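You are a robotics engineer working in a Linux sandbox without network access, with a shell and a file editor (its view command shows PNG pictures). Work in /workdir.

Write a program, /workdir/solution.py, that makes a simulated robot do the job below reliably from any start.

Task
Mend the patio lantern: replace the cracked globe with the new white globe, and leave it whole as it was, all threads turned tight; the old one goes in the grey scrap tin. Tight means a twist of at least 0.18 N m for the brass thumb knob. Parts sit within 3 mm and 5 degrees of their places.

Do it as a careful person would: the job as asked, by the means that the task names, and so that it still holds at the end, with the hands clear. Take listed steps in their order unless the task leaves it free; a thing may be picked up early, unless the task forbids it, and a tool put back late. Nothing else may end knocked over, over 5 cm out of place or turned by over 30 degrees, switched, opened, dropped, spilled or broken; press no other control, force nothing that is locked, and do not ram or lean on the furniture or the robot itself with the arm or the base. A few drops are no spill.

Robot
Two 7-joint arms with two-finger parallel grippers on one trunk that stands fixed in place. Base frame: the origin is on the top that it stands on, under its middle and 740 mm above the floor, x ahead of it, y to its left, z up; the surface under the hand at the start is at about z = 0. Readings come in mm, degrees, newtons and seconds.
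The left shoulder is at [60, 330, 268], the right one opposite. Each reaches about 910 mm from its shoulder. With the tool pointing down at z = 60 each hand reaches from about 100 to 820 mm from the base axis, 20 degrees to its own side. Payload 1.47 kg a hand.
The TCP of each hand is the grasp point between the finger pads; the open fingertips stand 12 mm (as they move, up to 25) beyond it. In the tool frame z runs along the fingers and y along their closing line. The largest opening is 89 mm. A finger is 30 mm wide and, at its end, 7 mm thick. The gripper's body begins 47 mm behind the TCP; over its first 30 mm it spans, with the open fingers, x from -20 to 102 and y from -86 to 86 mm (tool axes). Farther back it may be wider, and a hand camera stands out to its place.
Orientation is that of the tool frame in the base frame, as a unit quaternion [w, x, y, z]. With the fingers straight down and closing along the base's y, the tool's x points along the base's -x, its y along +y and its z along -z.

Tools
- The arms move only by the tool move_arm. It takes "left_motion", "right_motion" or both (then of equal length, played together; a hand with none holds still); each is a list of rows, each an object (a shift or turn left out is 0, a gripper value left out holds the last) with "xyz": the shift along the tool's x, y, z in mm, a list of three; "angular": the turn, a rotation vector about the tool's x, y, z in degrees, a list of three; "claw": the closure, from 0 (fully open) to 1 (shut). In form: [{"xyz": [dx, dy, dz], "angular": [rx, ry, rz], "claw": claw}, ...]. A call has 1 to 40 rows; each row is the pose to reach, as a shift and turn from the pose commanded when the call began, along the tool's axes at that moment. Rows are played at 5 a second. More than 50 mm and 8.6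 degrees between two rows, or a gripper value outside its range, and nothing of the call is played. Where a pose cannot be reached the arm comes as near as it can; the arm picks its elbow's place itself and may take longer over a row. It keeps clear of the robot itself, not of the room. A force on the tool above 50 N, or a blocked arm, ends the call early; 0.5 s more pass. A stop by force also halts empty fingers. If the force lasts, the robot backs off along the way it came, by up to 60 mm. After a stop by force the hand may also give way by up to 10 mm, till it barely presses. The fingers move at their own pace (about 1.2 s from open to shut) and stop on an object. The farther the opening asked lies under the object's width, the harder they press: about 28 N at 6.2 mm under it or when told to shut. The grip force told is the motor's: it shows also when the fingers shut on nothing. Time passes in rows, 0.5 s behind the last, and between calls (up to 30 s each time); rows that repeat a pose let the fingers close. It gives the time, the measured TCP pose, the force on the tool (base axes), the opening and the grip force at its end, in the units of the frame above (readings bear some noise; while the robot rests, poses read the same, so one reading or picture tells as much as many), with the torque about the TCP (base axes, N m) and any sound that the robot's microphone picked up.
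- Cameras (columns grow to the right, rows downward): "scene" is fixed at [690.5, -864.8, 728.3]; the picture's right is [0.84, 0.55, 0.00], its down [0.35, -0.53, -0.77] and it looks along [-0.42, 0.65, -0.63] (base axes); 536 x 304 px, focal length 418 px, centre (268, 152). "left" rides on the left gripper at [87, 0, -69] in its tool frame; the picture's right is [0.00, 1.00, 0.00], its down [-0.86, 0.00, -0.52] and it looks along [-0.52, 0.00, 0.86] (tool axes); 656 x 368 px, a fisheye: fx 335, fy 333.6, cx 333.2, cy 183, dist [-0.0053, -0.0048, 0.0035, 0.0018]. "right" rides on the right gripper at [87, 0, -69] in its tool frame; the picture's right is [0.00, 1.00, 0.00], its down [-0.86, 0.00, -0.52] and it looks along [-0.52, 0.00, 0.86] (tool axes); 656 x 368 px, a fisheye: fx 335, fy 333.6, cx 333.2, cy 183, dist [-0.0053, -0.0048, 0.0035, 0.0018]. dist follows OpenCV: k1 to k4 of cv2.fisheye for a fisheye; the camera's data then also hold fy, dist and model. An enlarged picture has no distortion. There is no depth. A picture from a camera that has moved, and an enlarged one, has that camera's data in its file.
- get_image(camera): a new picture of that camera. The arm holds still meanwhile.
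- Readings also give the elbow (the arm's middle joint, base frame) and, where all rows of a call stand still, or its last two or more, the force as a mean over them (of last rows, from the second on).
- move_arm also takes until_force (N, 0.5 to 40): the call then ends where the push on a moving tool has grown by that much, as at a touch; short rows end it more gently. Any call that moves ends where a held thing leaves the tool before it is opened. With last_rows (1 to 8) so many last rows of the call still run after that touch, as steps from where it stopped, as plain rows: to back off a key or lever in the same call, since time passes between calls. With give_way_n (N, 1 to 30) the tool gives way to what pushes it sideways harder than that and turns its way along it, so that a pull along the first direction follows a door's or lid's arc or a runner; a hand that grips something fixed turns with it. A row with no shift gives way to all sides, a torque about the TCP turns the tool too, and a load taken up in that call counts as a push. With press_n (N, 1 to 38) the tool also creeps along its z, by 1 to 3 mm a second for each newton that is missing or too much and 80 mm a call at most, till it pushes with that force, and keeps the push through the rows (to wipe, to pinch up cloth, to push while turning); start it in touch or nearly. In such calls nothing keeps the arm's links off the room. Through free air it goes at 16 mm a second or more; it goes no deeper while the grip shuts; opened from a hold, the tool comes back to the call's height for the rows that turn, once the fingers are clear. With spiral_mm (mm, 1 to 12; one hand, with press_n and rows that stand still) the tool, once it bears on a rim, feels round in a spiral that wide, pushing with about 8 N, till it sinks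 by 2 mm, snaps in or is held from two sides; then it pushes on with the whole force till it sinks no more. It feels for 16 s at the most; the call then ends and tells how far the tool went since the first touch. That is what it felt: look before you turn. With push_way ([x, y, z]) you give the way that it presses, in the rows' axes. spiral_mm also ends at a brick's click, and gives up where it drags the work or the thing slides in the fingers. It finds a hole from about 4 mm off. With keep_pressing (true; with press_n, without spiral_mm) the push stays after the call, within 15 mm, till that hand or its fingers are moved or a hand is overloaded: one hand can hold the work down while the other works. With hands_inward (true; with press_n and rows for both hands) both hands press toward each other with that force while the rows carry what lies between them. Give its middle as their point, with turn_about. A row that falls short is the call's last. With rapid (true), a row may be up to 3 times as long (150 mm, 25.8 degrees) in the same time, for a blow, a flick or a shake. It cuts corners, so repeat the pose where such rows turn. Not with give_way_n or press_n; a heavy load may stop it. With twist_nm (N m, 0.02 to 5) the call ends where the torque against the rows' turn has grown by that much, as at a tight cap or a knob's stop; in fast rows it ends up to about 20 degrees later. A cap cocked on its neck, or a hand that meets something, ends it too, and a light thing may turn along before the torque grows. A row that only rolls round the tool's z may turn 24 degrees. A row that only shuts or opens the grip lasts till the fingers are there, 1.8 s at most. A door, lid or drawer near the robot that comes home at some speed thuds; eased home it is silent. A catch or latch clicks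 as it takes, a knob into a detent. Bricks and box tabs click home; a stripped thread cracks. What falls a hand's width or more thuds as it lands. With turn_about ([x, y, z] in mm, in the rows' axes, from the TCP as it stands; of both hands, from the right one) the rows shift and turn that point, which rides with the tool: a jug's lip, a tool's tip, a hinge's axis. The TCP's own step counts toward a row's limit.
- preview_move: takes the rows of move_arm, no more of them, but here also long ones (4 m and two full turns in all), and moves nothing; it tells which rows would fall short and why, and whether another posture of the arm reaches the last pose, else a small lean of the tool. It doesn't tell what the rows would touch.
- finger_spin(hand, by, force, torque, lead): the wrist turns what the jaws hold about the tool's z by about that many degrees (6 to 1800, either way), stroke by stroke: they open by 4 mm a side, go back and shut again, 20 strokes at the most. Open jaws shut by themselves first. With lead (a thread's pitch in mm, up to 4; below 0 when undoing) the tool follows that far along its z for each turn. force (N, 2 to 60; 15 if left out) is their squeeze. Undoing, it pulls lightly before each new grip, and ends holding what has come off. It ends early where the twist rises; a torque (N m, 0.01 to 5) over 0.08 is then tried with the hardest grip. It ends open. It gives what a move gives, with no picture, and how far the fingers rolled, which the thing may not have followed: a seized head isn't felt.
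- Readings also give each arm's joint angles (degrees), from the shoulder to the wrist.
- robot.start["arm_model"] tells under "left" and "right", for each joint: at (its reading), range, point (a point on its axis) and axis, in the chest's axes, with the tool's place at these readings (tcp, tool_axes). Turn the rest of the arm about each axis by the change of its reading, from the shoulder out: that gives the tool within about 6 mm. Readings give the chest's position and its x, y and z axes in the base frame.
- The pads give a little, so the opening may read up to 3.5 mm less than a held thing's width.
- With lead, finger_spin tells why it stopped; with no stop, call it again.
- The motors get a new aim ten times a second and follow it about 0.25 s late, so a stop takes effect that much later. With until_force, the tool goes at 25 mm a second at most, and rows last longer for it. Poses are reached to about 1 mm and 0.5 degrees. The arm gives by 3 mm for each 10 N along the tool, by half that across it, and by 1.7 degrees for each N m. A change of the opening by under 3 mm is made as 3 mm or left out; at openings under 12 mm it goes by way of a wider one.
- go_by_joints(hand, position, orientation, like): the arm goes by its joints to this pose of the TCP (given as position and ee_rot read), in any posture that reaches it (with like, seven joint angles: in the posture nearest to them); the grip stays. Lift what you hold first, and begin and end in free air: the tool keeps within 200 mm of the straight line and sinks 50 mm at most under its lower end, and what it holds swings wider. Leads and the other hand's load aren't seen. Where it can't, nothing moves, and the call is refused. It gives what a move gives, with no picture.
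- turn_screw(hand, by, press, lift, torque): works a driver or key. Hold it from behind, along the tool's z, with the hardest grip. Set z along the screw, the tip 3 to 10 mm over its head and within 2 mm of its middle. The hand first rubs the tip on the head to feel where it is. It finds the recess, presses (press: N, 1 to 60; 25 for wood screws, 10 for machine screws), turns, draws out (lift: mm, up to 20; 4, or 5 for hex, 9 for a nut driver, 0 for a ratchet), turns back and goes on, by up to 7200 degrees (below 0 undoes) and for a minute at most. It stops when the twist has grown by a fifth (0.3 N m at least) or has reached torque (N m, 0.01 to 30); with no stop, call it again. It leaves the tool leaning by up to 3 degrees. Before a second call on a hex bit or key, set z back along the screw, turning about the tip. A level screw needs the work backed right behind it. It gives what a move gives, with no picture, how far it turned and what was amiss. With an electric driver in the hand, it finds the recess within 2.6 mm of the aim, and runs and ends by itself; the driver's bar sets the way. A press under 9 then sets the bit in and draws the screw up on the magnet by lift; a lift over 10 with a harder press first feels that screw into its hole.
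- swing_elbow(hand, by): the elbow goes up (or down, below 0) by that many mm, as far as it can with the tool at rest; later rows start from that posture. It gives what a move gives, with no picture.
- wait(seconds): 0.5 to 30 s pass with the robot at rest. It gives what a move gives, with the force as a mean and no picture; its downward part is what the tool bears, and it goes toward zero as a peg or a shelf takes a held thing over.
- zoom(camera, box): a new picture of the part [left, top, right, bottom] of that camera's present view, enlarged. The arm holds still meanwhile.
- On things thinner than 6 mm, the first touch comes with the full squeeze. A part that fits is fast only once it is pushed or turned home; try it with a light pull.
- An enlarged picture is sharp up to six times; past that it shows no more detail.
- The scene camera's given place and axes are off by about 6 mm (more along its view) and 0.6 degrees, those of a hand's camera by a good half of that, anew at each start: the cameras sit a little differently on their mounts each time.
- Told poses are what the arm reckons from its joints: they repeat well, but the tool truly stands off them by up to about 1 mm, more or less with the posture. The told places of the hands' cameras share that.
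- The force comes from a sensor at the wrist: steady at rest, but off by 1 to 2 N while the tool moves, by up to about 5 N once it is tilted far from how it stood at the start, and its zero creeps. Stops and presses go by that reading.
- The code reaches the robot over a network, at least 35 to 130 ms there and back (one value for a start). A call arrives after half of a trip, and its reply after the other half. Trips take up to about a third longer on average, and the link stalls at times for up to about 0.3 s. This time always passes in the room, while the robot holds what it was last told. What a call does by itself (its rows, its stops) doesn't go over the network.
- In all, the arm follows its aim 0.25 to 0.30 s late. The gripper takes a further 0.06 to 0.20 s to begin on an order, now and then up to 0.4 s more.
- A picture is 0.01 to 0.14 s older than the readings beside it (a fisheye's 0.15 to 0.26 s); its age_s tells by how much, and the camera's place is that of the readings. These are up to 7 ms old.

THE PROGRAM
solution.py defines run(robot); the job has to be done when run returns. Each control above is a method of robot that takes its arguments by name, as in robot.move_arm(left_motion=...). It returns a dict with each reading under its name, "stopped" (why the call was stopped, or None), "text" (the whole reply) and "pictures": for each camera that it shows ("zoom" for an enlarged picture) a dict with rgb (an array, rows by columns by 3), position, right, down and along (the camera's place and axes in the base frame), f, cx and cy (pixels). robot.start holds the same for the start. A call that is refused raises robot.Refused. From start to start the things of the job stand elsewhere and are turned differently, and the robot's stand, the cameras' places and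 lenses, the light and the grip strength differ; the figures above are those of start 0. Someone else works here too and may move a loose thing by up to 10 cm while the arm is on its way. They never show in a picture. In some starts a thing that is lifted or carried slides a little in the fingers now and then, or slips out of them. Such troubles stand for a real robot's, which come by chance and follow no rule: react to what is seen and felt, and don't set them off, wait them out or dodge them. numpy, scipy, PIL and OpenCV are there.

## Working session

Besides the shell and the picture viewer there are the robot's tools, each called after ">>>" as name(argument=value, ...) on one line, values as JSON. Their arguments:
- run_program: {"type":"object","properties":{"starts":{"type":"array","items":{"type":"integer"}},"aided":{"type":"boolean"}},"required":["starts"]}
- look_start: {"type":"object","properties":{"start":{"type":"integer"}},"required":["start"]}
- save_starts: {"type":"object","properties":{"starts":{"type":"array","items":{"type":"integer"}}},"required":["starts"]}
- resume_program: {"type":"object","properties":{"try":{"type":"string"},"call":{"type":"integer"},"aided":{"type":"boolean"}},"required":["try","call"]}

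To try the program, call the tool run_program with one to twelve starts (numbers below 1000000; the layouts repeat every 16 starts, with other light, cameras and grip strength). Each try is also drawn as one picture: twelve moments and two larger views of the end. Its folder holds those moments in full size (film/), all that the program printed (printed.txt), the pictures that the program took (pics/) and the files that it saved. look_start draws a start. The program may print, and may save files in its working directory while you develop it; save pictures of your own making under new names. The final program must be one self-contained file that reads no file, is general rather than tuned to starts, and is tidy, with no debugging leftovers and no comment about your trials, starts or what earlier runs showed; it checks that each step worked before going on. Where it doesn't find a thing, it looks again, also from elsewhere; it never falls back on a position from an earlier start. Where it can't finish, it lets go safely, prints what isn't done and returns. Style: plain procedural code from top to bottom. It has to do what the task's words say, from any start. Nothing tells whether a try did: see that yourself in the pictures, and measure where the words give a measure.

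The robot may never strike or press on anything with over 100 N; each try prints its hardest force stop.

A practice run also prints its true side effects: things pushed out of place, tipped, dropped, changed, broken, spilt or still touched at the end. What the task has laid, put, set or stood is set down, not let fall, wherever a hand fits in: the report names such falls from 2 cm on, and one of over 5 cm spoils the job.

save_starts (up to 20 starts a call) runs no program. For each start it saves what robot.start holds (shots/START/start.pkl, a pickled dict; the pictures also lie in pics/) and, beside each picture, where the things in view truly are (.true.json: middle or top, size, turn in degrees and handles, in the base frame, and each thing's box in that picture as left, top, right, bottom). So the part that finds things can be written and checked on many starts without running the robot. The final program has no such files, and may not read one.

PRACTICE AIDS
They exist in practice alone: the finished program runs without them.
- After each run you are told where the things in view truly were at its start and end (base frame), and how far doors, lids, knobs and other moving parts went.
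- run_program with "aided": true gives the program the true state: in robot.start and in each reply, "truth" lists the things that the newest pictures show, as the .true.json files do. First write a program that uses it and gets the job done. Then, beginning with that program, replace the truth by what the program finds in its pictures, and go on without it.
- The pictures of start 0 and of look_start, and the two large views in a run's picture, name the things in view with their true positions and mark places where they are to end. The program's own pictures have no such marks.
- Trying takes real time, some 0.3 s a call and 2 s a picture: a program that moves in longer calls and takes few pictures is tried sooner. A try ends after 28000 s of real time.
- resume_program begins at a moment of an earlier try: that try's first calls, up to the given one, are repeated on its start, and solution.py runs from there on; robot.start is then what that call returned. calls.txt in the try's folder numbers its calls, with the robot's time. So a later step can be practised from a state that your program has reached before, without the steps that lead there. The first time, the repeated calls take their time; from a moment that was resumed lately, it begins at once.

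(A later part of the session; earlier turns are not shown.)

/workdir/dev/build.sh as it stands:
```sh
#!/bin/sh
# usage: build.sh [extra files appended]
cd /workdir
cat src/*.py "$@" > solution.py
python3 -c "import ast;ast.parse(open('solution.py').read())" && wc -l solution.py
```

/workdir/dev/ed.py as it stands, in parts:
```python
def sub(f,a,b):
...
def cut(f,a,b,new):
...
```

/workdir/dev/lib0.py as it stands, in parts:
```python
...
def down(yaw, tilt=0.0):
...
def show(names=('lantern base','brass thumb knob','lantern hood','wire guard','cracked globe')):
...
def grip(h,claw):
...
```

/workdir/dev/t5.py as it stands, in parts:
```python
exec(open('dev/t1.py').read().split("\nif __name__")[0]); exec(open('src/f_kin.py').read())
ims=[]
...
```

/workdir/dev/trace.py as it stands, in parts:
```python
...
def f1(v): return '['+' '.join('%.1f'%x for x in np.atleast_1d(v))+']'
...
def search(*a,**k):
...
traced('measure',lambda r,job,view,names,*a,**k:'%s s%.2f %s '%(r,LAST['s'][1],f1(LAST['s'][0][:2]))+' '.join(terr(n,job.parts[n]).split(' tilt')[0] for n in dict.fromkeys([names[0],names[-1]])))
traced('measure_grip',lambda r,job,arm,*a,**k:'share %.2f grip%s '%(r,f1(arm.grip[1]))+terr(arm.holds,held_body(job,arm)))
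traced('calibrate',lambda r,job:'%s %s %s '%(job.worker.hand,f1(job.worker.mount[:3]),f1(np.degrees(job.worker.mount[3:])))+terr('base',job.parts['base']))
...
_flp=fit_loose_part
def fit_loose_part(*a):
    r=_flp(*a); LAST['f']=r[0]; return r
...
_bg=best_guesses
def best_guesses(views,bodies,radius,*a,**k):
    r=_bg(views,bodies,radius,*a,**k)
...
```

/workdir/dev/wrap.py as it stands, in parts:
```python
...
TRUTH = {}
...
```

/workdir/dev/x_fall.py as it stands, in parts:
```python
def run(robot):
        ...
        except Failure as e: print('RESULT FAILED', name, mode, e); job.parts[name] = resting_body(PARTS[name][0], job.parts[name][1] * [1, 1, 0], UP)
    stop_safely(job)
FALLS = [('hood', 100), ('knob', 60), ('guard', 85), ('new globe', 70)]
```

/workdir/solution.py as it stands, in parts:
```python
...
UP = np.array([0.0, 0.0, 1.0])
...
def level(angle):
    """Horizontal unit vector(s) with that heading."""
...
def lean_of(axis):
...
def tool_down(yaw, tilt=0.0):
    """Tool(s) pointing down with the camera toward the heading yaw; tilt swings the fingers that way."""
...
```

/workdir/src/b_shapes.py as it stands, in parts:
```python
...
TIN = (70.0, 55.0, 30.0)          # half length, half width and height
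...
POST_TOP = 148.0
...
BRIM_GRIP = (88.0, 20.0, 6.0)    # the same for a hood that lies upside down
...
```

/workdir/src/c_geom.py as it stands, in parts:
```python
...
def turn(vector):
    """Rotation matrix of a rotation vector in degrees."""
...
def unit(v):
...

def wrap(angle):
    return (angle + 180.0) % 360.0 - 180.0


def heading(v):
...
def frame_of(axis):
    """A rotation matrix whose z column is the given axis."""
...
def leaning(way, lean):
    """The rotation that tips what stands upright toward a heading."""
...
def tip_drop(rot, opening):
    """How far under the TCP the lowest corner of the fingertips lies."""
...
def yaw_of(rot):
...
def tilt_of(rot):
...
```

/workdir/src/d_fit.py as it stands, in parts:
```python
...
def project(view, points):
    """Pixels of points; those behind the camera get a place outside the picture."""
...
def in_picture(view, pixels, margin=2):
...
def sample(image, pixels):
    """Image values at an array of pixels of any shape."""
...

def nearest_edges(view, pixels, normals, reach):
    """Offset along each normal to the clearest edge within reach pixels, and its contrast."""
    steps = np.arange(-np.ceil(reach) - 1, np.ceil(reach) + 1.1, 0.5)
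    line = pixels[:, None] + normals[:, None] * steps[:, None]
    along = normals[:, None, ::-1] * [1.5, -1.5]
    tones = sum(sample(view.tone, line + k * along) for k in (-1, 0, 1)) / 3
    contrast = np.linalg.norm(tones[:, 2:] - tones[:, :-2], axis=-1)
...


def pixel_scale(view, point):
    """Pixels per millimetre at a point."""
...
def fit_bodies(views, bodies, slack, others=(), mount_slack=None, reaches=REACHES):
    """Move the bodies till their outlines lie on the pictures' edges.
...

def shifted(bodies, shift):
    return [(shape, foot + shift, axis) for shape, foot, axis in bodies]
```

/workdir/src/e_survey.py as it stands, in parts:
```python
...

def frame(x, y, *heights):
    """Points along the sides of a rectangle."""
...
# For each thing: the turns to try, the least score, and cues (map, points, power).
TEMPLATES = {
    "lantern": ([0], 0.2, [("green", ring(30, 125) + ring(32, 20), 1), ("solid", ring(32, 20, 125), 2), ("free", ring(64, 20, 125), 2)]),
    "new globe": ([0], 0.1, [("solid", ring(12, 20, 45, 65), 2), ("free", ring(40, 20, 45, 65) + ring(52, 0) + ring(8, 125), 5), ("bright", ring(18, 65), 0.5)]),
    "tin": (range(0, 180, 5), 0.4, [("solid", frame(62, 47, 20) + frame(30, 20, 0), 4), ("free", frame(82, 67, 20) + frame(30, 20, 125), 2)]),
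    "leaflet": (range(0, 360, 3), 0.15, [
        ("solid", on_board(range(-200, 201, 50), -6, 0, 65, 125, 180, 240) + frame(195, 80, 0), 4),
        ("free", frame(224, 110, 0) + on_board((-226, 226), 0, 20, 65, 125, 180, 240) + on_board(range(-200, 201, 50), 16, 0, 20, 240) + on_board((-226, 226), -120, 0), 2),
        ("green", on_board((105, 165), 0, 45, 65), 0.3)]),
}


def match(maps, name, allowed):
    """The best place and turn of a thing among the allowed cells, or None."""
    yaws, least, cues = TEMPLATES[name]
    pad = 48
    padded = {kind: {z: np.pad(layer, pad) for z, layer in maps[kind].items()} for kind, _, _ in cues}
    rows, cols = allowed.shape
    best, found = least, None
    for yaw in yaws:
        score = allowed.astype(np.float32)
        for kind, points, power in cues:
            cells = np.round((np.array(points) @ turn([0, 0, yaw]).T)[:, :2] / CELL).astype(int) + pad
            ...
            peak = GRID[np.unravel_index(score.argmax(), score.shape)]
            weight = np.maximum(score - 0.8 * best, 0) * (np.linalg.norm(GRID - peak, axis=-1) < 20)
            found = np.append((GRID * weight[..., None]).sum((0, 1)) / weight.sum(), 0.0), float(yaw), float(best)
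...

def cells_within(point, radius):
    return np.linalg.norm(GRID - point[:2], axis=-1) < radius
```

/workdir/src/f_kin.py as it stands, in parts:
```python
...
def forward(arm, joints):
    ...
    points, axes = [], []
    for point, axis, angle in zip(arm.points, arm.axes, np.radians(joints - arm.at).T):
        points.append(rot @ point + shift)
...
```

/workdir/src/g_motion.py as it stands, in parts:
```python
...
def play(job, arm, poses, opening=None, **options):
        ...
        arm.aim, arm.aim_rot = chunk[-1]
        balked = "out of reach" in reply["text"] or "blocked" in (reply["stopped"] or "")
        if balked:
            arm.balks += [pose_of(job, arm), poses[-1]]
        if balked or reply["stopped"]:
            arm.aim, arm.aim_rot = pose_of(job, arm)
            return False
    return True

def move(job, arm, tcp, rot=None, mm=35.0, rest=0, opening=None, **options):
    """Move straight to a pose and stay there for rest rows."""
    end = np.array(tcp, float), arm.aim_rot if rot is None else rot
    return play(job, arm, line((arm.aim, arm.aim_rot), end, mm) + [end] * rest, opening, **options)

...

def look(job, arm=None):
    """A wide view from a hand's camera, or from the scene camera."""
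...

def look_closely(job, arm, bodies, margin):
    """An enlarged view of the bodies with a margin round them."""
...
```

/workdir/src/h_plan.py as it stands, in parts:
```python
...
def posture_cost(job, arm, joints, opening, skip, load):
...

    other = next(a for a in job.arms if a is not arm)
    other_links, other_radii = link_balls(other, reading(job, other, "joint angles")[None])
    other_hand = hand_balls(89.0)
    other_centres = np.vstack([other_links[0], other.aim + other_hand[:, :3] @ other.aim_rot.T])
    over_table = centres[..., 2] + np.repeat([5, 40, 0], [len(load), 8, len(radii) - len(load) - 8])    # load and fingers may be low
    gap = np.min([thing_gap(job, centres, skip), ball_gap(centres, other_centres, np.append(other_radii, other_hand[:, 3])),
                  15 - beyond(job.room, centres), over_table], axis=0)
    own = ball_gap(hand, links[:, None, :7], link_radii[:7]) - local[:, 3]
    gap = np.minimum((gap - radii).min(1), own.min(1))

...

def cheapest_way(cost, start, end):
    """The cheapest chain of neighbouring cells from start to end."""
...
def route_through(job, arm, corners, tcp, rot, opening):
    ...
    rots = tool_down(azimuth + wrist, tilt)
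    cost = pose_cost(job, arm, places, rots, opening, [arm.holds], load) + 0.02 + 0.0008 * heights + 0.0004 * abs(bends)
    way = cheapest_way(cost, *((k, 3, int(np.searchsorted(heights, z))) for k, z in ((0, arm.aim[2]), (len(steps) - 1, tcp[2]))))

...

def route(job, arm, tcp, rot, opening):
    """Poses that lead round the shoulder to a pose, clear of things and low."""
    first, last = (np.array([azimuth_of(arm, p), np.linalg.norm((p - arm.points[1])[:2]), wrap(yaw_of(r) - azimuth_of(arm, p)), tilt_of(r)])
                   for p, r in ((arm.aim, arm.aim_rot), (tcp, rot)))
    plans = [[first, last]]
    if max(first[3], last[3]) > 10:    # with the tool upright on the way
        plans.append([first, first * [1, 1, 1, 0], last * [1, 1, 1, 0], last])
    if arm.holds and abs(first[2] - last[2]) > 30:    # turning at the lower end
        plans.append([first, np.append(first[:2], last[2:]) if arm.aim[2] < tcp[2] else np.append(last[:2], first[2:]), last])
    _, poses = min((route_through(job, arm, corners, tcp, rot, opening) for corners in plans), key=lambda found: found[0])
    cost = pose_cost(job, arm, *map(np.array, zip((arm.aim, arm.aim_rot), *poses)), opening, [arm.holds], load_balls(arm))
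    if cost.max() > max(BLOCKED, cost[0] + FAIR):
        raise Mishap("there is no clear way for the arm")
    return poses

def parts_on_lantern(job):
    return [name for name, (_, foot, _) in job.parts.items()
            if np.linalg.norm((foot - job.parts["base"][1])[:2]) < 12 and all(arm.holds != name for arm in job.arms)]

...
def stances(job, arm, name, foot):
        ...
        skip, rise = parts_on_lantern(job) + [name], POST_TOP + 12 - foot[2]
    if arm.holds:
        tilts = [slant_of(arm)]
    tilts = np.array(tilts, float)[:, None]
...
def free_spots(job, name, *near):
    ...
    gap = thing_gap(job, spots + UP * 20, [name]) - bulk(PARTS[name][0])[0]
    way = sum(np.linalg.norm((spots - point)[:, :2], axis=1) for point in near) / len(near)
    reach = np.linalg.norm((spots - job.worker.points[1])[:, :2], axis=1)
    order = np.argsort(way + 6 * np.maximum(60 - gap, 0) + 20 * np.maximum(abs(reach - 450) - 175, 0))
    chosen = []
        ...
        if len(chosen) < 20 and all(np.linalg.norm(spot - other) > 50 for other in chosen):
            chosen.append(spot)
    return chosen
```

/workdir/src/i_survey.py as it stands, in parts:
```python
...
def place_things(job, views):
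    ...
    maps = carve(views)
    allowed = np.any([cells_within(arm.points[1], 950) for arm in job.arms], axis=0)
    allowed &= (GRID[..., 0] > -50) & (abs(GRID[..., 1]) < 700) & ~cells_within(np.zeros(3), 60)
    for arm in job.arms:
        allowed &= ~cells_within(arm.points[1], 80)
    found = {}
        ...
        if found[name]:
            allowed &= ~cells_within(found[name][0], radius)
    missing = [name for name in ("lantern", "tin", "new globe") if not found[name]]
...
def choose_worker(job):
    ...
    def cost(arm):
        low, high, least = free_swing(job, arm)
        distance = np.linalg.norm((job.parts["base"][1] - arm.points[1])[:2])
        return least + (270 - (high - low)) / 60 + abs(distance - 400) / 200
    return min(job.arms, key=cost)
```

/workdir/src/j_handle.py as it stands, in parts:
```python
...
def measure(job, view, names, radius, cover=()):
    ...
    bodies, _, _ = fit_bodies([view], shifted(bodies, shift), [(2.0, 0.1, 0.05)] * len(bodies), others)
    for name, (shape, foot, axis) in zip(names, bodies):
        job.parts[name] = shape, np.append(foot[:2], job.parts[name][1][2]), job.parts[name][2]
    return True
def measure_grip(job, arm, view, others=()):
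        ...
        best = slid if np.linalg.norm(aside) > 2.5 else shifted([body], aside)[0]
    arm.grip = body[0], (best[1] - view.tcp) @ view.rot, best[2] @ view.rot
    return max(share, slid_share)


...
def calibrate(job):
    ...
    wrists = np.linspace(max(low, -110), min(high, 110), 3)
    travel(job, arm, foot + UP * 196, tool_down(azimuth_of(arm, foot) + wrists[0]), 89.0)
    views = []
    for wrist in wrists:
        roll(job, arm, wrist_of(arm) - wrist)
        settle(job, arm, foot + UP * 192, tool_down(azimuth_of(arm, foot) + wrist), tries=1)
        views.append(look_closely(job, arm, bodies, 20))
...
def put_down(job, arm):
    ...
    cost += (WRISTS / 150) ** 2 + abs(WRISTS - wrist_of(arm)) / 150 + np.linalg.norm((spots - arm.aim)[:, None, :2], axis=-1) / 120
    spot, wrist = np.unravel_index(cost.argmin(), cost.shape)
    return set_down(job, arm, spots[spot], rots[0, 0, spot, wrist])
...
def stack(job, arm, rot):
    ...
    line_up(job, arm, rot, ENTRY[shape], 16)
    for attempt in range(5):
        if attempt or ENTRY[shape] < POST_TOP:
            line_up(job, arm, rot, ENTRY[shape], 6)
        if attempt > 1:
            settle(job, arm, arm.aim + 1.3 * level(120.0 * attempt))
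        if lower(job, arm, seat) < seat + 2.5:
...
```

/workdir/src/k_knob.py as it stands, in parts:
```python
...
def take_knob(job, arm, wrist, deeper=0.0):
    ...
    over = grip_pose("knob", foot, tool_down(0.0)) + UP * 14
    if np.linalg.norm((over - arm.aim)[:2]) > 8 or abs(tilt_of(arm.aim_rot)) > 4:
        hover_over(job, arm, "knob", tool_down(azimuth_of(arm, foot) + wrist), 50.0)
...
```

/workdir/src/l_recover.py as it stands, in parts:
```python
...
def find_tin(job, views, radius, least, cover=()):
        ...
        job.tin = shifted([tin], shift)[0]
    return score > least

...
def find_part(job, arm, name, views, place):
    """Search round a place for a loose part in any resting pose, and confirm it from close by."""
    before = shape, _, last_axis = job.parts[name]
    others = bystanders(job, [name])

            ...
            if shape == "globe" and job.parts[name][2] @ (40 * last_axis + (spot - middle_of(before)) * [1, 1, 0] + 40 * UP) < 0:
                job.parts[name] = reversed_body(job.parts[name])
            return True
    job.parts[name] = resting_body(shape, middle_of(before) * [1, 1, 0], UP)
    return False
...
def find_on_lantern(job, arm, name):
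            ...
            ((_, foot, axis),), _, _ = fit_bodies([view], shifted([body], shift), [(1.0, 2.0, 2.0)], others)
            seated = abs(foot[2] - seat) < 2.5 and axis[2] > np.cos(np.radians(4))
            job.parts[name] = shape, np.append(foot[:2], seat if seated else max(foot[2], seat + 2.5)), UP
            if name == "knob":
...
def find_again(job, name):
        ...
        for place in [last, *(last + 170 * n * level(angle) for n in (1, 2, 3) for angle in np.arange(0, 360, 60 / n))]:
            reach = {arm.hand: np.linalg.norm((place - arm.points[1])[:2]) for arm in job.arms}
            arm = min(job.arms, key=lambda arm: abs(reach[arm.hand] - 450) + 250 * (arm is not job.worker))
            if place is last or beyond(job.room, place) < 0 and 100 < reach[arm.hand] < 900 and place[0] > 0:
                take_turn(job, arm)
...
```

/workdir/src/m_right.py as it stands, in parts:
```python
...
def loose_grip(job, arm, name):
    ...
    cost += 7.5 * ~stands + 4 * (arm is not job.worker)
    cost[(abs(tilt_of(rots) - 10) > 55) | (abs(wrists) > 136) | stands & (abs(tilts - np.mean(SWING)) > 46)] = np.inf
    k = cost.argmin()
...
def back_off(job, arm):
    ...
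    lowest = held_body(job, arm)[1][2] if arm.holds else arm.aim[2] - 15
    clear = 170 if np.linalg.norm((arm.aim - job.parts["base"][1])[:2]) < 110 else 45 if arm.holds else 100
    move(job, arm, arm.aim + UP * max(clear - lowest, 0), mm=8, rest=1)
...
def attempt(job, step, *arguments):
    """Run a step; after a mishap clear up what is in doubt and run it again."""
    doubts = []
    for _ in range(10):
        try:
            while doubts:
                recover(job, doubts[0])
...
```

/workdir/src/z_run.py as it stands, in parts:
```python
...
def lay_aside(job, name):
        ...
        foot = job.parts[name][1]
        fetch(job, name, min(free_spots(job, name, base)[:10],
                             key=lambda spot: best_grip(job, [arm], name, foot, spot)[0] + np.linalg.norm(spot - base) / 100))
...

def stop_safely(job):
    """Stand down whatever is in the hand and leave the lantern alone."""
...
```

```bash
cd /workdir && cat > /tmp/e8.py <<'E'
exec(open('/workdir/dev/ed.py').read())
sub('src/l_recover.py','''abs(foot[2] - seat) < 2.5 and axis[2] > np.cos(np.radians(4))''','''abs(foot[2] - seat) < 3.3 and lean_of(axis) < 4''')
sub('src/l_recover.py','max(foot[2], seat + 2.5)','max(foot[2], seat + 1)')
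sub('src/j_handle.py','''    travel(job, arm, foot + UP * 196, tool_down(azimuth_of(arm, foot) + wrists[0]), 89.0)
''','''    over = foot + UP * 192 - level(azimuth_of(arm, foot)) * max(reach_to(arm, foot) - 675, 0)
    travel(job, arm, over + UP * 4, tool_down(azimuth_of(arm, foot) + wrists[0]), 89.0)
''')
sub('src/j_handle.py','settle(job, arm, foot + UP * 192, tool_down','settle(job, arm, over, tool_down')
sub('src/h_plan.py','''def cheapest_way''','''def reach_to(arm, point):
    return np.linalg.norm((point - arm.points[1])[..., :2], axis=-1)


def cheapest_way''')
sub('src/h_plan.py','np.linalg.norm((p - arm.points[1])[:2])','reach_to(arm, p)')
sub('src/h_plan.py','''    reach = np.linalg.norm((spots - job.worker.points[1])[:, :2], axis=1)
''','''    reach = reach_to(job.worker, spots)
''')
sub('src/i_survey.py','''        distance = np.linalg.norm((job.parts["base"][1] - arm.points[1])[:2])
        return least + (270 - (high - low)) / 60 + abs(distance - 400) / 200''','''        return least + (270 - (high - low)) / 60 + abs(reach_to(arm, job.parts["base"][1]) - 400) / 200''')
sub('src/l_recover.py','''            reach = {arm.hand: np.linalg.norm((place - arm.points[1])[:2]) for arm in job.arms}
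            arm = min(job.arms, key=lambda arm: abs(reach[arm.hand] - 450) + 250 * (arm is not job.worker))
            if place is last or beyond(job.room, place) < 0 and 100 < reach[arm.hand] < 900 and place[0] > 0:''','''            arm = min(job.arms, key=lambda arm: abs(reach_to(arm, place) - 450) + 250 * (arm is not job.worker))
            if place is last or beyond(job.room, place) < 0 and 100 < reach_to(arm, place) < 900 and place[0] > 0:''')
sub('src/h_plan.py','''+ 0.02 + 0.0008 * heights + 0.0004 * abs(bends)
''','''+ 0.02 + 0.0004 * abs(bends)
    cost += 0.0008 * heights if arm.holds else 0.01 * np.maximum(115 - heights, 0)
''')
sub('src/h_plan.py','to a pose, clear of things and low."""','to a pose, clear of things: low with a load, else higher than any loose part."""')
sub('src/g_motion.py','''        balked = "out of reach" in reply["text"] or "blocked" in (reply["stopped"] or "")
        if balked:
            arm.balks += [pose_of(job, arm), poses[-1]]
        if balked or reply["stopped"]:
            arm.aim, arm.aim_rot = pose_of(job, arm)
            return False
''','''        balked = "out of reach" in reply["text"] or "blocked" in (reply["stopped"] or "")
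        if balked or reply["stopped"]:
            arm.aim, arm.aim_rot = pose_of(job, arm)
            if balked and np.linalg.norm(arm.aim - poses[-1][0]) > 5:
                arm.balks += [(arm.aim, arm.aim_rot), poses[-1]]
            return False
''')
sub('src/m_right.py','''    doubts = []
    for _ in range(10):''','''    doubts = []
    for arm in job.arms:
        arm.balks = []
    for _ in range(10):''')
E
python3 /tmp/e8.py && cat src/*.py | awk 'length>120' | wc -l; cat src/*.py | awk 'length>130' | wc -l; python3 dev/p1.py 15 12 0; python3 - <<'E'
import ast,re
s=open('/workdir/solution.py').read()
import glob
s=''.join(open(f).read() for f in sorted(glob.glob('/workdir/src/*.py')))
t=ast.parse(s)
names=[n.name for n in t.body if isinstance(n,ast.FunctionDef)]+[x.id for n in t.body if isinstance(n,ast.Assign) for x in n.targets]
print([n for n in names if len(re.findall(r'\b'+n+r'\b',s))<2], len(names))
for f in t.body:
    if isinstance(f,ast.FunctionDef):
        st={n.id for n in ast.walk(f) if isinstance(n,ast.Name) and isinstance(n.ctx,ast.Store)}|{a.arg for a in f.args.args}; ld={n.id for n in ast.walk(f) if isinstance(n,ast.Name) and isinstance(n.ctx,ast.Load)}
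        if st-ld-{'_'}: print(f.name,'unused',st-ld-{'_'})
        if st&set(names): print(f.name,'shadows',st&set(names))
E
```

```text
47
12
15 r [(120,135,16597),(-135,135,6)] |k d143 r 10.5 t0 w[15,-75] |h d245 r 15.1 t0 w[30,0] |g d236 r 0.3 t10 w[0,0] |old r 0.2 t10 w[0,0] or l 0.0 t0 w[0] |new r 0.2 t10 w[0,0] or r 0.0 t0 w[0] 1.1s
12 r [(-135,135,0),(-135,135,0)] |k d122 r 0.0 t0 w[0,15] |h d149 r 0.0 t0 w[0,0] |g d139 r 0.0 t0 w[0,0] |old r 0.8 t20 w[-75,0] or l 0.0 t0 w[0] |new r 3.2 t20 w[135,-75] or r 2.5 t40 w[120] 1.0s
 0 r [(45,90,19121),(-135,135,0)] |k d132 r 0.2 t0 w[0,-45] |h d123 r 0.7 t0 w[0,120] |g d231 r 0.0 t0 w[0,0] |old r 0.0 t0 w[0,0] or l 0.0 t0 w[0] |new r 0.0 t0 w[0,0] or r 0.0 t0 w[0] 1.1s
[] 188
outline shadows {'frame'}
nearest_edges shadows {'line', 'pick'}
fit_bodies shadows {'frame'}
move shadows {'rest'}
measure unused {'axis'}
stack shadows {'attempt'}
```

```bash
cd /workdir && awk 'length>120 {print FILENAME":"FNR": "$0}' src/*.py | sed 's/^src\///'
```

```text
d_fit.py:156:                 slope = np.stack([((project(view, points + 0.1 * e) - pixels) * normals).sum(1) * 10 for e in np.eye(3)], 1)
e_survey.py:17:     layers = [cv2.blur(cv2.erode(wood.astype(np.float32), np.ones((3, 3))), (3, 3)), -warmth / 0.4, bright, (light - 3.2) / 0.3]
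e_survey.py:29:         seen = np.array([sample(layer, p) * in_picture(view, p, 6)[..., None] for view, layer, p in zip(views, layers, pixels)])
e_survey.py:55:     "lantern": ([0], 0.2, [("green", ring(30, 125) + ring(32, 20), 1), ("solid", ring(32, 20, 125), 2), ("free", ring(64, 20, 125), 2)]),
e_survey.py:56:     "new globe": ([0], 0.1, [("solid", ring(12, 20, 45, 65), 2), ("free", ring(40, 20, 45, 65) + ring(52, 0) + ring(8, 125), 5), ("bright", ring(18, 65), 0.5)]),
e_survey.py:57:     "tin": (range(0, 180, 5), 0.4, [("solid", frame(62, 47, 20) + frame(30, 20, 0), 4), ("free", frame(82, 67, 20) + frame(30, 20, 125), 2)]),
e_survey.py:60:         ("free", frame(224, 110, 0) + on_board((-226, 226), 0, 20, 65, 125, 180, 240) + on_board(range(-200, 201, 50), 16, 0, 20, 240) + on_board((-226, 226), -120, 0), 2),
f_kin.py:14:         rot = rot @ (np.eye(3) + np.sin(angle)[:, None, None] * cross + (1 - np.cos(angle))[:, None, None] * (cross @ cross))
f_kin.py:52:     centres = [shoulder + f * (upper - shoulder) + mm * inward for f, mm in ((0, 0), (0, 62), (0.28, 55), (0.45, 10), (0.7, 0), (1, 0))]
g_motion.py:47:              "angular": Rotation.from_matrix(arm.aim_rot.T @ rot).as_rotvec(degrees=True).tolist()} for tcp, rot in poses]
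g_motion.py:120:         at=np.array(picture["position"], float), axes=unit(np.array([picture[k] for k in ("right", "down", "along")])).T,
g_motion.py:139:     rims = [foot + np.array(ring(bulk(shape)[0] + margin, 0, bulk(shape)[1])) @ frame_of(axis).T for shape, foot, axis in bodies]
g_motion.py:175:     return play(job, arm, [(arm.aim, arm.aim_rot @ turn([0, 0, degrees * (k + 1) / count])) for k in range(count)], **options)
h_plan.py:50:     gaps = [cylinder_gap(points, foot, axis, *bulk(shape)) for name, (shape, foot, axis) in job.parts.items() if name not in skip]
h_plan.py:56:         gaps.append(outside(*np.moveaxis(abs((points - foot + 10 * UP) @ np.column_stack([way, np.cross(UP, way), UP])) - TIN, -1, 0)))
h_plan.py:60:         gaps.append(outside(abs(x) - 210, np.maximum.reduce([0.5 * z - 0.866 * (y + 96), y + 0.147 * z - 96, z - 265])) - 8)
h_plan.py:91:     over_table = centres[..., 2] + np.repeat([5, 40, 0], [len(load), 8, len(radii) - len(load) - 8])    # load and fingers may be low
h_plan.py:92:     gap = np.min([thing_gap(job, centres, skip), ball_gap(centres, other_centres, np.append(other_radii, other_hand[:, 3])),
h_plan.py:98:     excess = [(MARGIN - gap) / 10, (10 - slack) / 5, (65 - joints[:, 3]) / 20, (abs(joints[:, 4]) - 90) / 10, (15 - joints[:, 5]) / 5]
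h_plan.py:136:     """The cost and the poses of the best way through corners (azimuth, radius, wrist, tilt); it may rise, sink and bend."""
h_plan.py:151:     way = cheapest_way(cost, *((k, 3, int(np.searchsorted(heights, z))) for k, z in ((0, arm.aim[2]), (len(steps) - 1, tcp[2]))))
h_plan.py:160:     """Poses that lead round the shoulder to a pose, clear of things: low with a load, else higher than any loose part."""
h_plan.py:167:         plans.append([first, np.append(first[:2], last[2:]) if arm.aim[2] < tcp[2] else np.append(last[:2], first[2:]), last])
h_plan.py:168:     _, poses = min((route_through(job, arm, corners, tcp, rot, opening) for corners in plans), key=lambda found: found[0])
h_plan.py:169:     cost = pose_cost(job, arm, *map(np.array, zip((arm.aim, arm.aim_rot), *poses)), opening, [arm.holds], load_balls(arm))
h_plan.py:186:     """For each tilt that the part allows: the cost and best tool rotation to hold it standing at foot and to lift it."""
i_survey.py:38:     job.table = (beyond(ConvexHull(np.array(standing)[:, :2]), GRID) < -45) & (cv2.blur(bare.astype(float), (15, 15)) > 0.95)
j_handle.py:85:     """Find parts that stand together within a radius of their noted place and note where they are. Tells whether they show."""
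j_handle.py:135:     sights = [([search([view], shifted(bodies, UP * rise), 26, 2.0) for view in views], rise) for rise in range(-15, 16, 3)]
j_handle.py:232:     """The pose, near rot, in which the held part or a fingertip just touches down at a spot; upright if it nearly is."""
j_handle.py:261:     """The tool's tilt that stands a part held at this slant or else lays it down. The hood is let topple onto its foot."""
j_handle.py:275:     cost = pose_cost(job, arm, np.broadcast_to(tcps, (len(tilts), *tcps.shape)), rots, min(arm.width + 30, 89), [arm.holds]).sum((0, 1))
j_handle.py:276:     cost += (WRISTS / 150) ** 2 + abs(WRISTS - wrist_of(arm)) / 150 + np.linalg.norm((spots - arm.aim)[:, None, :2], axis=-1) / 120
l_recover.py:17:     cost = pose_cost(job, arm, tcps, rots, 89.0, [arm.holds], load_balls(arm)) + (tilts / 40) ** 2 + ((WRISTS - wrist) / 45) ** 2
l_recover.py:34:     (shift, score), tin = max(((search(views, [tin], radius, 3.0, cover), tin) for tin in tins), key=lambda found: found[0][1])
l_recover.py:66:         _, body = best_guesses(views, [resting_body(shape, place, leaning(way, lean)[:, 2]) for way in ways], 5, 1.0, others)[0]
l_recover.py:91:         share, job.parts[name] = fit_loose_part(look_round(job, arm, spot + UP * 20, 195, [body]), shape, spot + UP * floor_at(job, spot), others)
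l_recover.py:94:             if shape == "globe" and job.parts[name][2] @ (40 * last_axis + (spot - middle_of(before)) * [1, 1, 0] + 40 * UP) < 0:
l_recover.py:119:     view = look_closely(job, arm, [(shape, base + UP * max(seat, POST_TOP - 30), UP), *(job.parts[other] for other in below)], 8)
l_recover.py:123:         (shift, score), body = max(((search([view], [b], radius, 1.0, others), b) for b in bodies), key=lambda found: found[0][1])
m_right.py:23:     raised = np.maximum(floor_at(job, foot) + 2 + np.maximum(tip_drop(rots, width), tip_drop(rots, opening)) - tcps[:, 2], 0)
m_right.py:28:     cost = pose_cost(job, arm, tcps + UP * np.array([0, 50])[:, None, None], rots, opening, [name, "tin"] if in_tin(job, foot) else [name]).sum(0)
m_right.py:29:     cost += (raised / 5) ** 4 + (rots[:, 2, 1] / 0.25) ** 2 + (wrists / 150) ** 2 + (tilt_of(rots) / 50) ** 2 + (tilts / 50) ** 2
m_right.py:43:     entry = tcp + level(yaw_of(rot)) * (38 if width == BRIM_GRIP[0] else 0)    # the brim fits the fingers only from the side
m_right.py:45:     if not (move(job, arm, entry + away * 4, mm=4, until_force=4) and move(job, arm, tcp + away * 2, mm=2, until_force=4)):
z_run.py:37:                              key=lambda spot: best_grip(job, [arm], name, foot, spot)[0] + np.linalg.norm(spot - base) / 100))
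z_run.py:90:              ("put on the guard", put_on, "guard"), ("put on the hood", put_on, "hood"), ("tighten the knob", put_on_knob)]
```

```bash
cd /workdir && rm -rf bak/src_0830 && cp -r src bak/src_0830 && cat > /tmp/e9.py <<'E'
exec(open('/workdir/dev/ed.py').read())
import re,glob
# geometry
sub('src/c_geom.py','def wrap(angle):','''def apart(a, b):
    """The distance between points, seen from above."""
    return np.linalg.norm(a[..., :2] - b[..., :2], axis=-1)


def wrap(angle):''')
# fitting
f='src/d_fit.py'
sub(f,'''                slope = np.stack([((project(view, points + 0.1 * e) - pixels) * normals).sum(1) * 10 for e in np.eye(3)], 1)
''','''                nudged = project(view, points + 0.1 * np.eye(3)[:, None])
                slope = 10 * ((nudged - pixels) * normals).sum(-1).T
''')
sub(f,'''    line = pixels[:, None] + normals''','''    across = pixels[:, None] + normals''')
sub(f,'sample(view.tone, line + k * along)','sample(view.tone, across + k * along)')
s=open('/workdir/'+f).read(); i=s.index('def nearest_edges'); j=s.index('def pixel_scale'); s=s[:i]+re.sub(r'\bpick\b','best',s[i:j])+s[j:]; open('/workdir/'+f,'w').write(s)
sub(f,'''def shifted(bodies, shift):
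    return [(shape, foot + shift, axis) for shape, foot, axis in bodies]
''','''def shifted(bodies, shift):
    return [(shape, foot + shift, axis) for shape, foot, axis in bodies]


def best_guesses(views, bodies, radius, step, others, allowed=None):
    """The bodies, each shifted to where it matches the views best, with their scores; the best comes first."""
    found = [(search(views, [body], radius, step, others, allowed), body) for body in bodies]
    return sorted(((score, shifted([body], shift)[0]) for (shift, score), body in found), key=lambda guess: -guess[0])
''')
cut('src/l_recover.py','def best_guesses','def fit_loose_part','')
# survey templates
f='src/e_survey.py'
sub(f,'''    layers = [cv2.blur(cv2.erode(wood.astype(np.float32), np.ones((3, 3))), (3, 3)), -warmth / 0.4, bright, (light - 3.2) / 0.3]
    layers = np.clip(np.dstack(layers), 0.0, 1.0).astype(np.float32)
''','''    wood = cv2.blur(cv2.erode(wood.astype(np.float32), np.ones((3, 3))), (3, 3))
    layers = np.clip(np.dstack([wood, -warmth / 0.4, bright, (light - 3.2) / 0.3]), 0.0, 1.0).astype(np.float32)
''')
sub(f,'''in_picture(view, p, 6)[..., None] for view, layer, p in zip(views, layers, pixels)])''','''in_picture(view, p, 6)[..., None]
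                         for view, layer, p in zip(views, layers, pixels)])''')
sub(f,'def frame(x, y','def border(x, y')
cut(f,'TEMPLATES = {','def match','''TEMPLATES = {
    "lantern": ([0], 0.2, [
        ("green", ring(30, 125) + ring(32, 20), 1),
        ("solid", ring(32, 20, 125), 2),
        ("free", ring(64, 20, 125), 2)]),
    "new globe": ([0], 0.1, [
        ("solid", ring(12, 20, 45, 65), 2),
        ("free", ring(40, 20, 45, 65) + ring(52, 0) + ring(8, 125), 5),
        ("bright", ring(18, 65), 0.5)]),
    "tin": (range(0, 180, 5), 0.4, [
        ("solid", border(62, 47, 20) + border(30, 20, 0), 4),
        ("free", border(82, 67, 20) + border(30, 20, 125), 2)]),
    "leaflet": (range(0, 360, 3), 0.15, [
        ("solid", on_board(range(-200, 201, 50), -6, 0, 65, 125, 180, 240) + border(195, 80, 0), 4),
        ("free", border(224, 110, 0) + on_board((-226, 226), 0, 20, 65, 125, 180, 240)
         + on_board(range(-200, 201, 50), 16, 0, 20, 240) + on_board((-226, 226), -120, 0), 2),
        ("green", on_board((105, 165), 0, 45, 65), 0.3)]),
}


''')
sub(f,'(np.linalg.norm(GRID - peak, axis=-1) < 20)','(apart(GRID, peak) < 20)')
cut(f,'\n\ndef cells_within',None,'')
f='src/i_survey.py'
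sub(f,'cells_within(arm.points[1], 950)','reach_to(arm, GRID) < 950')
sub(f,'~cells_within(np.zeros(3), 60)','(apart(GRID, np.zeros(2)) >= 60)')
sub(f,'~cells_within(arm.points[1], 80)','reach_to(arm, GRID) >= 80')
sub(f,'~cells_within(found[name][0], radius)','apart(GRID, found[name][0]) >= radius')
sub(f,'''    job.table = (beyond(ConvexHull(np.array(standing)[:, :2]), GRID) < -45) & (cv2.blur(bare.astype(float), (15, 15)) > 0.95)
''','''    inside = beyond(ConvexHull(np.array(standing)[:, :2]), GRID) < -45
    job.table = inside & (cv2.blur(bare.astype(float), (15, 15)) > 0.95)
''')
# kinematics
f='src/f_kin.py'
sub(f,'np.radians(joints - arm.at).T):','np.radians(joints - arm.at).T[..., None, None]):')
sub(f,'np.sin(angle)[:, None, None] * cross + (1 - np.cos(angle))[:, None, None] * (cross @ cross))','np.sin(angle) * cross + (1 - np.cos(angle)) * (cross @ cross))')
sub(f,'mm * inward for f, mm in ((0, 0)','mm * inward\n               for f, mm in ((0, 0)')
# motion
f='src/g_motion.py'
sub(f,'''.as_rotvec(degrees=True).tolist()} for tcp, rot in poses]''','''.as_rotvec(degrees=True).tolist()}
            for tcp, rot in poses]''')
sub(f,'''        at=np.array(picture["position"], float), axes=unit(np.array([picture[k] for k in ("right", "down", "along")])).T,
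        dist=picture.get("dist"), focal''','''        at=np.array(picture["position"], float), dist=picture.get("dist"),
        axes=unit(np.array([picture[k] for k in ("right", "down", "along")])).T,
        focal''')
sub(f,'''@ frame_of(axis).T for shape, foot, axis in bodies]''','''@ frame_of(axis).T
            for shape, foot, axis in bodies]''')
sub(f,'''    return play(job, arm, [(arm.aim, arm.aim_rot @ turn([0, 0, degrees * (k + 1) / count])) for k in range(count)], **options)''','''    poses = [(arm.aim, arm.aim_rot @ turn([0, 0, degrees * (k + 1) / count])) for k in range(count)]
    return play(job, arm, poses, **options)''')
cut(f,'def look(job','def look_closely','''def look(job, arm):
    """A wide view from a hand's camera."""
    return view_from(job, call(job, "get_image", camera=arm.hand)["pictures"][arm.hand], arm)


''')
sub(f,'and stay there for rest rows.','and stay there for some rows.')
sub(f,'[end] * rest','[end] * stay')
for p in glob.glob('/workdir/src/*.py'):
    s=open(p).read(); open(p,'w').write(re.sub(r'\brest=','stay=',s))
# planning
f='src/h_plan.py'
sub(f,'''*bulk(shape)) for name, (shape, foot, axis) in job.parts.items() if name not in skip]''','''*bulk(shape))
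            for name, (shape, foot, axis) in job.parts.items() if name not in skip]''')
sub(f,'''        gaps.append(outside(*np.moveaxis(abs((points - foot + 10 * UP) @ np.column_stack([way, np.cross(UP, way), UP])) - TIN, -1, 0)))
''','''        local = (points - foot + 10 * UP) @ turn([0, 0, heading(way)])
        gaps.append(outside(*np.moveaxis(abs(local) - TIN, -1, 0)))
''')
sub(f,'''        gaps.append(outside(abs(x) - 210, np.maximum.reduce([0.5 * z - 0.866 * (y + 96), y + 0.147 * z - 96, z - 265])) - 8)
''','''        front, back, top = 0.5 * z - 0.866 * (y + 96), y + 0.147 * z - 96, z - 265
        gaps.append(outside(abs(x) - 210, np.maximum.reduce([front, back, top])) - 8)
''')
cut(f,'    other = next(a','    own = ball_gap','''    other = next(a for a in job.arms if a is not arm)
    other_links, other_radii = link_balls(other, reading(job, other, "joint angles")[None])
    other_hand = hand_balls(89.0)
    other_centres = np.vstack([other_links[0], other.aim + other_hand[:, :3] @ other.aim_rot.T])
    to_other = ball_gap(centres, other_centres, np.append(other_radii, other_hand[:, 3]))
    # The load and the fingers may come lower than the rest.
    to_table = centres[..., 2] + np.repeat([5, 40, 0], [len(load), 8, len(radii) - len(load) - 8])
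    gap = np.min([thing_gap(job, centres, skip), to_other, to_table, 15 - beyond(job.room, centres)], axis=0)
''')
sub(f,'''(10 - slack) / 5, (65 - joints[:, 3]) / 20, (abs''','''(10 - slack) / 5,
              (65 - joints[:, 3]) / 20, (abs''')
sub(f,'''"""The cost and the poses of the best way through corners (azimuth, radius, wrist, tilt); it may rise, sink and bend."""''','''"""The cost and poses of the best way through corners (azimuth, radius, wrist, tilt); it may rise, sink and bend."""''')
sub(f,'''    way = cheapest_way(cost, *((k, 3, int(np.searchsorted(heights, z))) for k, z in ((0, arm.aim[2]), (len(steps) - 1, tcp[2]))))
''','''    first, last = np.searchsorted(heights, [arm.aim[2], tcp[2]])
    way = cheapest_way(cost, (0, 3, first), (len(steps) - 1, 3, last))
''')
cut(f,'def route(job','    if cost.max()','''def route(job, arm, tcp, rot, opening):
    """Poses that lead round the shoulder to a pose, clear of things: low with a load, else above all loose parts."""
    first, last = (np.array([azimuth_of(arm, p), reach_to(arm, p), wrap(yaw_of(r) - azimuth_of(arm, p)), tilt_of(r)])
                   for p, r in ((arm.aim, arm.aim_rot), (tcp, rot)))
    plans = [[first, last]]
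    if max(first[3], last[3]) > 10:    # with the tool upright on the way
        plans.append([first, first * [1, 1, 1, 0], last * [1, 1, 1, 0], last])
    if arm.holds and abs(first[2] - last[2]) > 30:    # turning at the lower end
        low, high = (first, last) if arm.aim[2] < tcp[2] else (last, first)
        plans.append([first, np.append(low[:2], high[2:]), last])
    _, poses = min((route_through(job, arm, corners, tcp, rot, opening) for corners in plans), key=lambda way: way[0])
    tcps, rots = map(np.array, zip((arm.aim, arm.aim_rot), *poses))
    cost = pose_cost(job, arm, tcps, rots, opening, [arm.holds], load_balls(arm))
''')
sub(f,'the cost and best tool rotation to hold it standing at foot and to lift it.','the cost and best rotation to hold it standing at foot and to lift it.')
sub(f,'    return np.linalg.norm((point - arm.points[1])[..., :2], axis=-1)','    return apart(point, arm.points[1])')
sub(f,'np.linalg.norm((foot - job.parts["base"][1])[:2]) < 12','apart(foot, job.parts["base"][1]) < 12')
sub(f,'sum(np.linalg.norm((spots - point)[:, :2], axis=1) for point in near)','sum(apart(spots, point) for point in near)')
sub(f,'''            chosen.append(spot)
    return chosen''','''            chosen.append(spot)
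    if not chosen:
        raise Failure("there is no free spot for the " + name)
    return chosen''')
# handling
f='src/j_handle.py'
sub(f,'"""Find parts that stand together within a radius of their noted place and note where they are. Tells whether they show."""','"""Note where parts that stand together are, within a radius of their noted place. Tells whether they show."""')
sub(f,'''    for name, (shape, foot, axis) in zip(names, bodies):
        job.parts[name] = shape, np.append(foot[:2], job''','''    for name, (shape, foot, _) in zip(names, bodies):
        job.parts[name] = shape, np.append(foot[:2], job''')
sub(f,'''for view in views], rise) for rise in range(-15, 16, 3)]''','''for view in views], rise)
              for rise in range(-15, 16, 3)]''')
sub(f,'''"""The pose, near rot, in which the held part or a fingertip just touches down at a spot; upright if it nearly is."""''','''"""The pose near rot in which the held part, upright if it nearly is, or a fingertip touches down at a spot."""''')
sub(f,'''"""The tool's tilt that stands a part held at this slant or else lays it down. The hood is let topple onto its foot."""''','''"""The tool's tilt that stands a part held at this slant or else lays it down. The hood tips onto its foot."""''')
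cut(f,'    cost = pose_cost(job, arm, np.broadcast_to(tcps, (len(tilts)','    spot, wrist = np.unravel','''    tcps = np.broadcast_to(tcps, (len(tilts), *tcps.shape))
    cost = pose_cost(job, arm, tcps, rots, min(arm.width + 30, 89), [arm.holds]).sum((0, 1))
    cost += (WRISTS / 150) ** 2 + abs(WRISTS - wrist_of(arm)) / 150 + apart(spots, arm.aim)[:, None] / 120
''')
sub(f,'for attempt in range(5):','for tried in range(5):'); sub(f,'if attempt or','if tried or'); sub(f,'if attempt > 1','if tried > 1'); sub(f,'120.0 * attempt','120.0 * tried')
sub(f,'''    arm.grip = body[0], (best[1] - view.tcp) @ view.rot, best[2] @ view.rot
    return max(share, slid_share)
''','''    arm.grip = body[0], (best[1] - view.tcp) @ view.rot, best[2] @ view.rot
''')
sub('dev/trace.py',"'share %.2f grip%s '%(r,f1(arm.grip[1]))","'grip%s '%f1(arm.grip[1])")
sub('src/k_knob.py','np.linalg.norm((over - arm.aim)[:2]) > 8','apart(over, arm.aim) > 8')
# recovery
f='src/l_recover.py'
sub(f,'''load_balls(arm)) + (tilts / 40) ** 2 + ((WRISTS''','''load_balls(arm))
    cost += (tilts / 40) ** 2 + ((WRISTS''')
cut(f,'    (shift, score), tin = max','    return score > least','''    score, tin = best_guesses(views, tins, radius, 3.0, cover)[0]
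    if score > least:
        job.tin = tin
''')
sub(f,'''        _, body = best_guesses(views, [resting_body(shape, place, leaning(way, lean)[:, 2]) for way in ways], 5, 1.0, others)[0]
''','''        turned = [resting_body(shape, place, leaning(way, lean)[:, 2]) for way in ways]
        _, body = best_guesses(views, turned, 5, 1.0, others)[0]
''')
cut(f,'        share, job.parts[name] = fit_loose_part','                job.parts[name] = reversed_body','''        close = look_round(job, arm, spot + UP * 20, 195, [body])
        share, job.parts[name] = fit_loose_part(close, shape, spot + UP * floor_at(job, spot), others)
        if share > 0.5:
            # A globe's ends look alike: its top is where it was last, or the way that it has toppled.
            top = last_axis + UP + (spot - last) / 40
            if shape == "globe" and job.parts[name][2] @ top < 0:
''')
sub(f,'''    before = shape, _, last_axis = job.parts[name]
''','''    (shape, _, last_axis), last = job.parts[name], middle_of(job.parts[name]) * [1, 1, 0]
''')
sub(f,'resting_body(shape, middle_of(before) * [1, 1, 0], UP)','resting_body(shape, last, UP)')
cut(f,'    view = look_closely(job, arm, [(shape, base + UP * max','            seated = ','''    highest = shape, base + UP * max(seat, POST_TOP - 30), UP
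    view = look_closely(job, arm, [highest, *(job.parts[other] for other in below)], 8)
    others = bystanders(job, [name])
    for heights, radius in (([seat], 3), (np.arange(seat, POST_TOP + 3, 3.0), 10)):
        score, body = best_guesses([view], [(shape, base + UP * z, UP) for z in heights], radius, 1.0, others)[0]
        if score > SEEN:
            ((_, foot, axis),), _, _ = fit_bodies([view], [body], [(1.0, 2.0, 2.0)], others)
''')
f='src/m_right.py'
sub(f,'''    raised = np.maximum(floor_at(job, foot) + 2 + np.maximum(tip_drop(rots, width), tip_drop(rots, opening)) - tcps[:, 2], 0)
''','''    lowest = floor_at(job, foot) + 2 + np.maximum(tip_drop(rots, width), tip_drop(rots, opening))
    raised = np.maximum(lowest - tcps[:, 2], 0)
''')
cut(f,'    cost = pose_cost(job, arm, tcps + UP','    cost[(abs','''    skip = [name, "tin"] if in_tin(job, foot) else [name]
    cost = pose_cost(job, arm, tcps + UP * np.array([0, 50])[:, None, None], rots, opening, skip).sum(0)
    cost += (raised / 5) ** 4 + (rots[:, 2, 1] / 0.25) ** 2 + (wrists / 150) ** 2 + (tilt_of(rots) / 50) ** 2
    cost += (tilts / 50) ** 2 + 7.5 * ~stands + 4 * (arm is not job.worker)
''')
cut(f,'    entry = tcp +','    settle(job','''    # The hood's brim fits the fingers only from the side.
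    entry = tcp + level(yaw_of(rot)) * (38 if width == BRIM_GRIP[0] else 0)
    travel(job, arm, entry + away * (height_over(job, name, rot, opening) - tcp[2]) / away[2], rot, opening)
    for goal, mm in ((entry + away * 4, 4), (tcp + away * 2, 2)):
        if not move(job, arm, goal, mm=mm, until_force=4):
            raise Mishap("the fingers met something beside the " + name, name)
''')
sub(f,'np.linalg.norm((arm.aim - job.parts["base"][1])[:2]) < 110','apart(arm.aim, job.parts["base"][1]) < 110')
f='src/z_run.py'
cut(f,'        fetch(job, name, min(free_spots','    if arm.holds:\n        put_down','''        spots = free_spots(job, name, base)[:10]
        costs = [best_grip(job, [arm], name, foot, spot)[0] + apart(spot, base) / 100 for spot in spots]
        fetch(job, name, spots[np.argmin(costs)])
''')
cut(f,'def stop_safely',None,'''def withdraw(job, arm):
    """Stand down whatever is in the hand and move clear of the things."""
    with suppress(Mishap, Failure):
        back_off(job, arm)
        if arm.holds:
            put_down(job, arm)
    with suppress(Mishap):
        if arm.holds:
            move(job, arm, arm.aim * [1, 1, 0], mm=4, until_force=3)
            release(job, arm)
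        rest(job, arm)


def run(robot):
    job = SimpleNamespace(robot=robot, now=dict(robot.start), active=None, risen=0.0,
                          arms=[make_arm(hand, robot.start) for hand in ("left", "right")])
    steps = [("locate the lantern", calibrate),
             ("unscrew the knob", lay_aside, "knob"),
             ("take off the hood", lay_aside, "hood"),
             ("take off the guard", lay_aside, "guard"),
             ("put the cracked globe in the tin", discard_globe),
             ("put on the new globe", put_on, "new globe"),
             ("put on the guard", put_on, "guard"),
             ("put on the hood", put_on, "hood"),
             ("tighten the knob", put_on_knob)]
    try:
        survey(job)
        job.active = job.worker = choose_worker(job)
        while steps:
            attempt(job, *steps[0][1:])
            steps.pop(0)
        print("done: the lantern is whole with its new globe, and the cracked one is in the tin")
    except (Mishap, Failure) as trouble:
        print("stopped: %s. Not done: %s" % (trouble.args[0], "; ".join(step[0] for step in steps)))
    if job.active:
        withdraw(job, job.active)
''')
sub('dev/x_fall.py','stop_safely(job)','withdraw(job, job.active)')
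open('/workdir/dev/x_post.py','w').write('''
_ss = withdraw
def withdraw(job, arm):
    if job.risen is not None and is_seated(job, 'knob'):
        take_knob(job, arm, -60, deeper=-1.5); bear(job, arm, 12); out = []
        for k in range(12):
            roll(job, arm, -3, 1.5); out.append('%.2f/%d' % (-twist(job, arm), wrap(TRUTH['brass thumb knob']['yaw'] - TRUTH['lantern base']['yaw'])))
        print('LOOSEN', ' '.join(out)); bear(job, arm, 0); release(job, arm)
    _ss(job, arm)
''')
E
python3 /tmp/e9.py && awk 'length>120 {print FILENAME":"FNR": "$0}' src/*.py; python3 dev/p1.py 15 12 0; OMP_NUM_THREADS=1 python3 dev/c3.py 026 | head -4; python3 dev/p2.py 3 9; grep -n 'rest\b' src/*.py | head
```

```text
15 r [(120,135,16597),(-135,135,6)] |k d143 r 10.5 t0 w[15,-75] |h d245 r 15.1 t0 w[30,0] |g d236 r 0.3 t10 w[0,0] |old r 0.2 t10 w[0,0] or l 0.0 t0 w[0] |new r 0.2 t10 w[0,0] or r 0.0 t0 w[0] 1.1s
12 r [(-135,135,0),(-135,135,0)] |k d122 r 0.0 t0 w[0,15] |h d149 r 0.0 t0 w[0,0] |g d139 r 0.0 t0 w[0,0] |old r 0.8 t20 w[-75,0] or l 0.0 t0 w[0] |new r 3.2 t20 w[135,-75] or r 2.5 t40 w[120] 1.1s
 0 r [(45,90,19121),(-135,135,0)] |k d132 r 0.2 t0 w[0,-45] |h d123 r 0.7 t0 w[0,120] |g d231 r 0.0 t0 w[0,0] |old r 0.0 t0 w[0,0] or l 0.0 t0 w[0] |new r 0.0 t0 w[0,0] or r 0.0 t0 w[0] 1.1s
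new globe 11 cols: free dz, lean, ray dz, off, score, share fixed, share free
  mean [0.13 0.26 0.37 0.69 0.97 0.95 0.96] 
  min [-0.67  0.03 -5.49  0.45  0.93  0.9   0.89] 
  max [1.54 0.51 2.39 1.2  1.   0.99 1.  ]
 3d122d145d125|kn 8(11)>5/-45(0) -35(3)>55/-60(0)|gu 30(15)>30/90(0) -35(2)>55/-90(0)|kn -35(12)>55/75(0) -35(3)>55/75(0)|ne -40(8)>50/60(0)|ho -35(13)>75/75(0)
 9d147d151d120|kn -3(8)>0/75(0) -35(3)>55/-75(0)|gu 0(8)>0/-75(0) -35(2)>55/-60(0)|kn -35(12)>55/75(0) 55(2)>-35/-105(1)|ne -35(4)>55/90(0)|ho -35(13)>75/-75(0)
src/b_shapes.py:29:# For each shape: the leans at which it can rest on the table, and those worth trying when it is propped on something.
src/d_fit.py:101:    """Offset along each normal to the clearest edge within reach pixels, and its contrast."""
src/e_survey.py:3:# Space is free wherever any view sees wood through it; a thing is a known shape that fills the rest.
src/h_plan.py:49:    """Distance from points to the nearest thing on the table, or to the robot's feet and mast."""
src/h_plan.py:95:    # The load and the fingers may come lower than the rest.
src/h_plan.py:131:        total = np.minimum(total, minimum_filter(total, 3, mode="nearest") + cost)
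src/h_plan.py:233:    """Places on the table where a part can stand well apart from the rest, the handiest first."""
src/j_handle.py:37:def rest(job, arm):
src/j_handle.py:46:        rest(job, job.active)
src/z_run.py:85:        rest(job, arm)
```

```bash
cd /workdir && dev/build.sh dev/trace.py dev/x_post.py dev/wrap.py
```

```text
1933 solution.py
```

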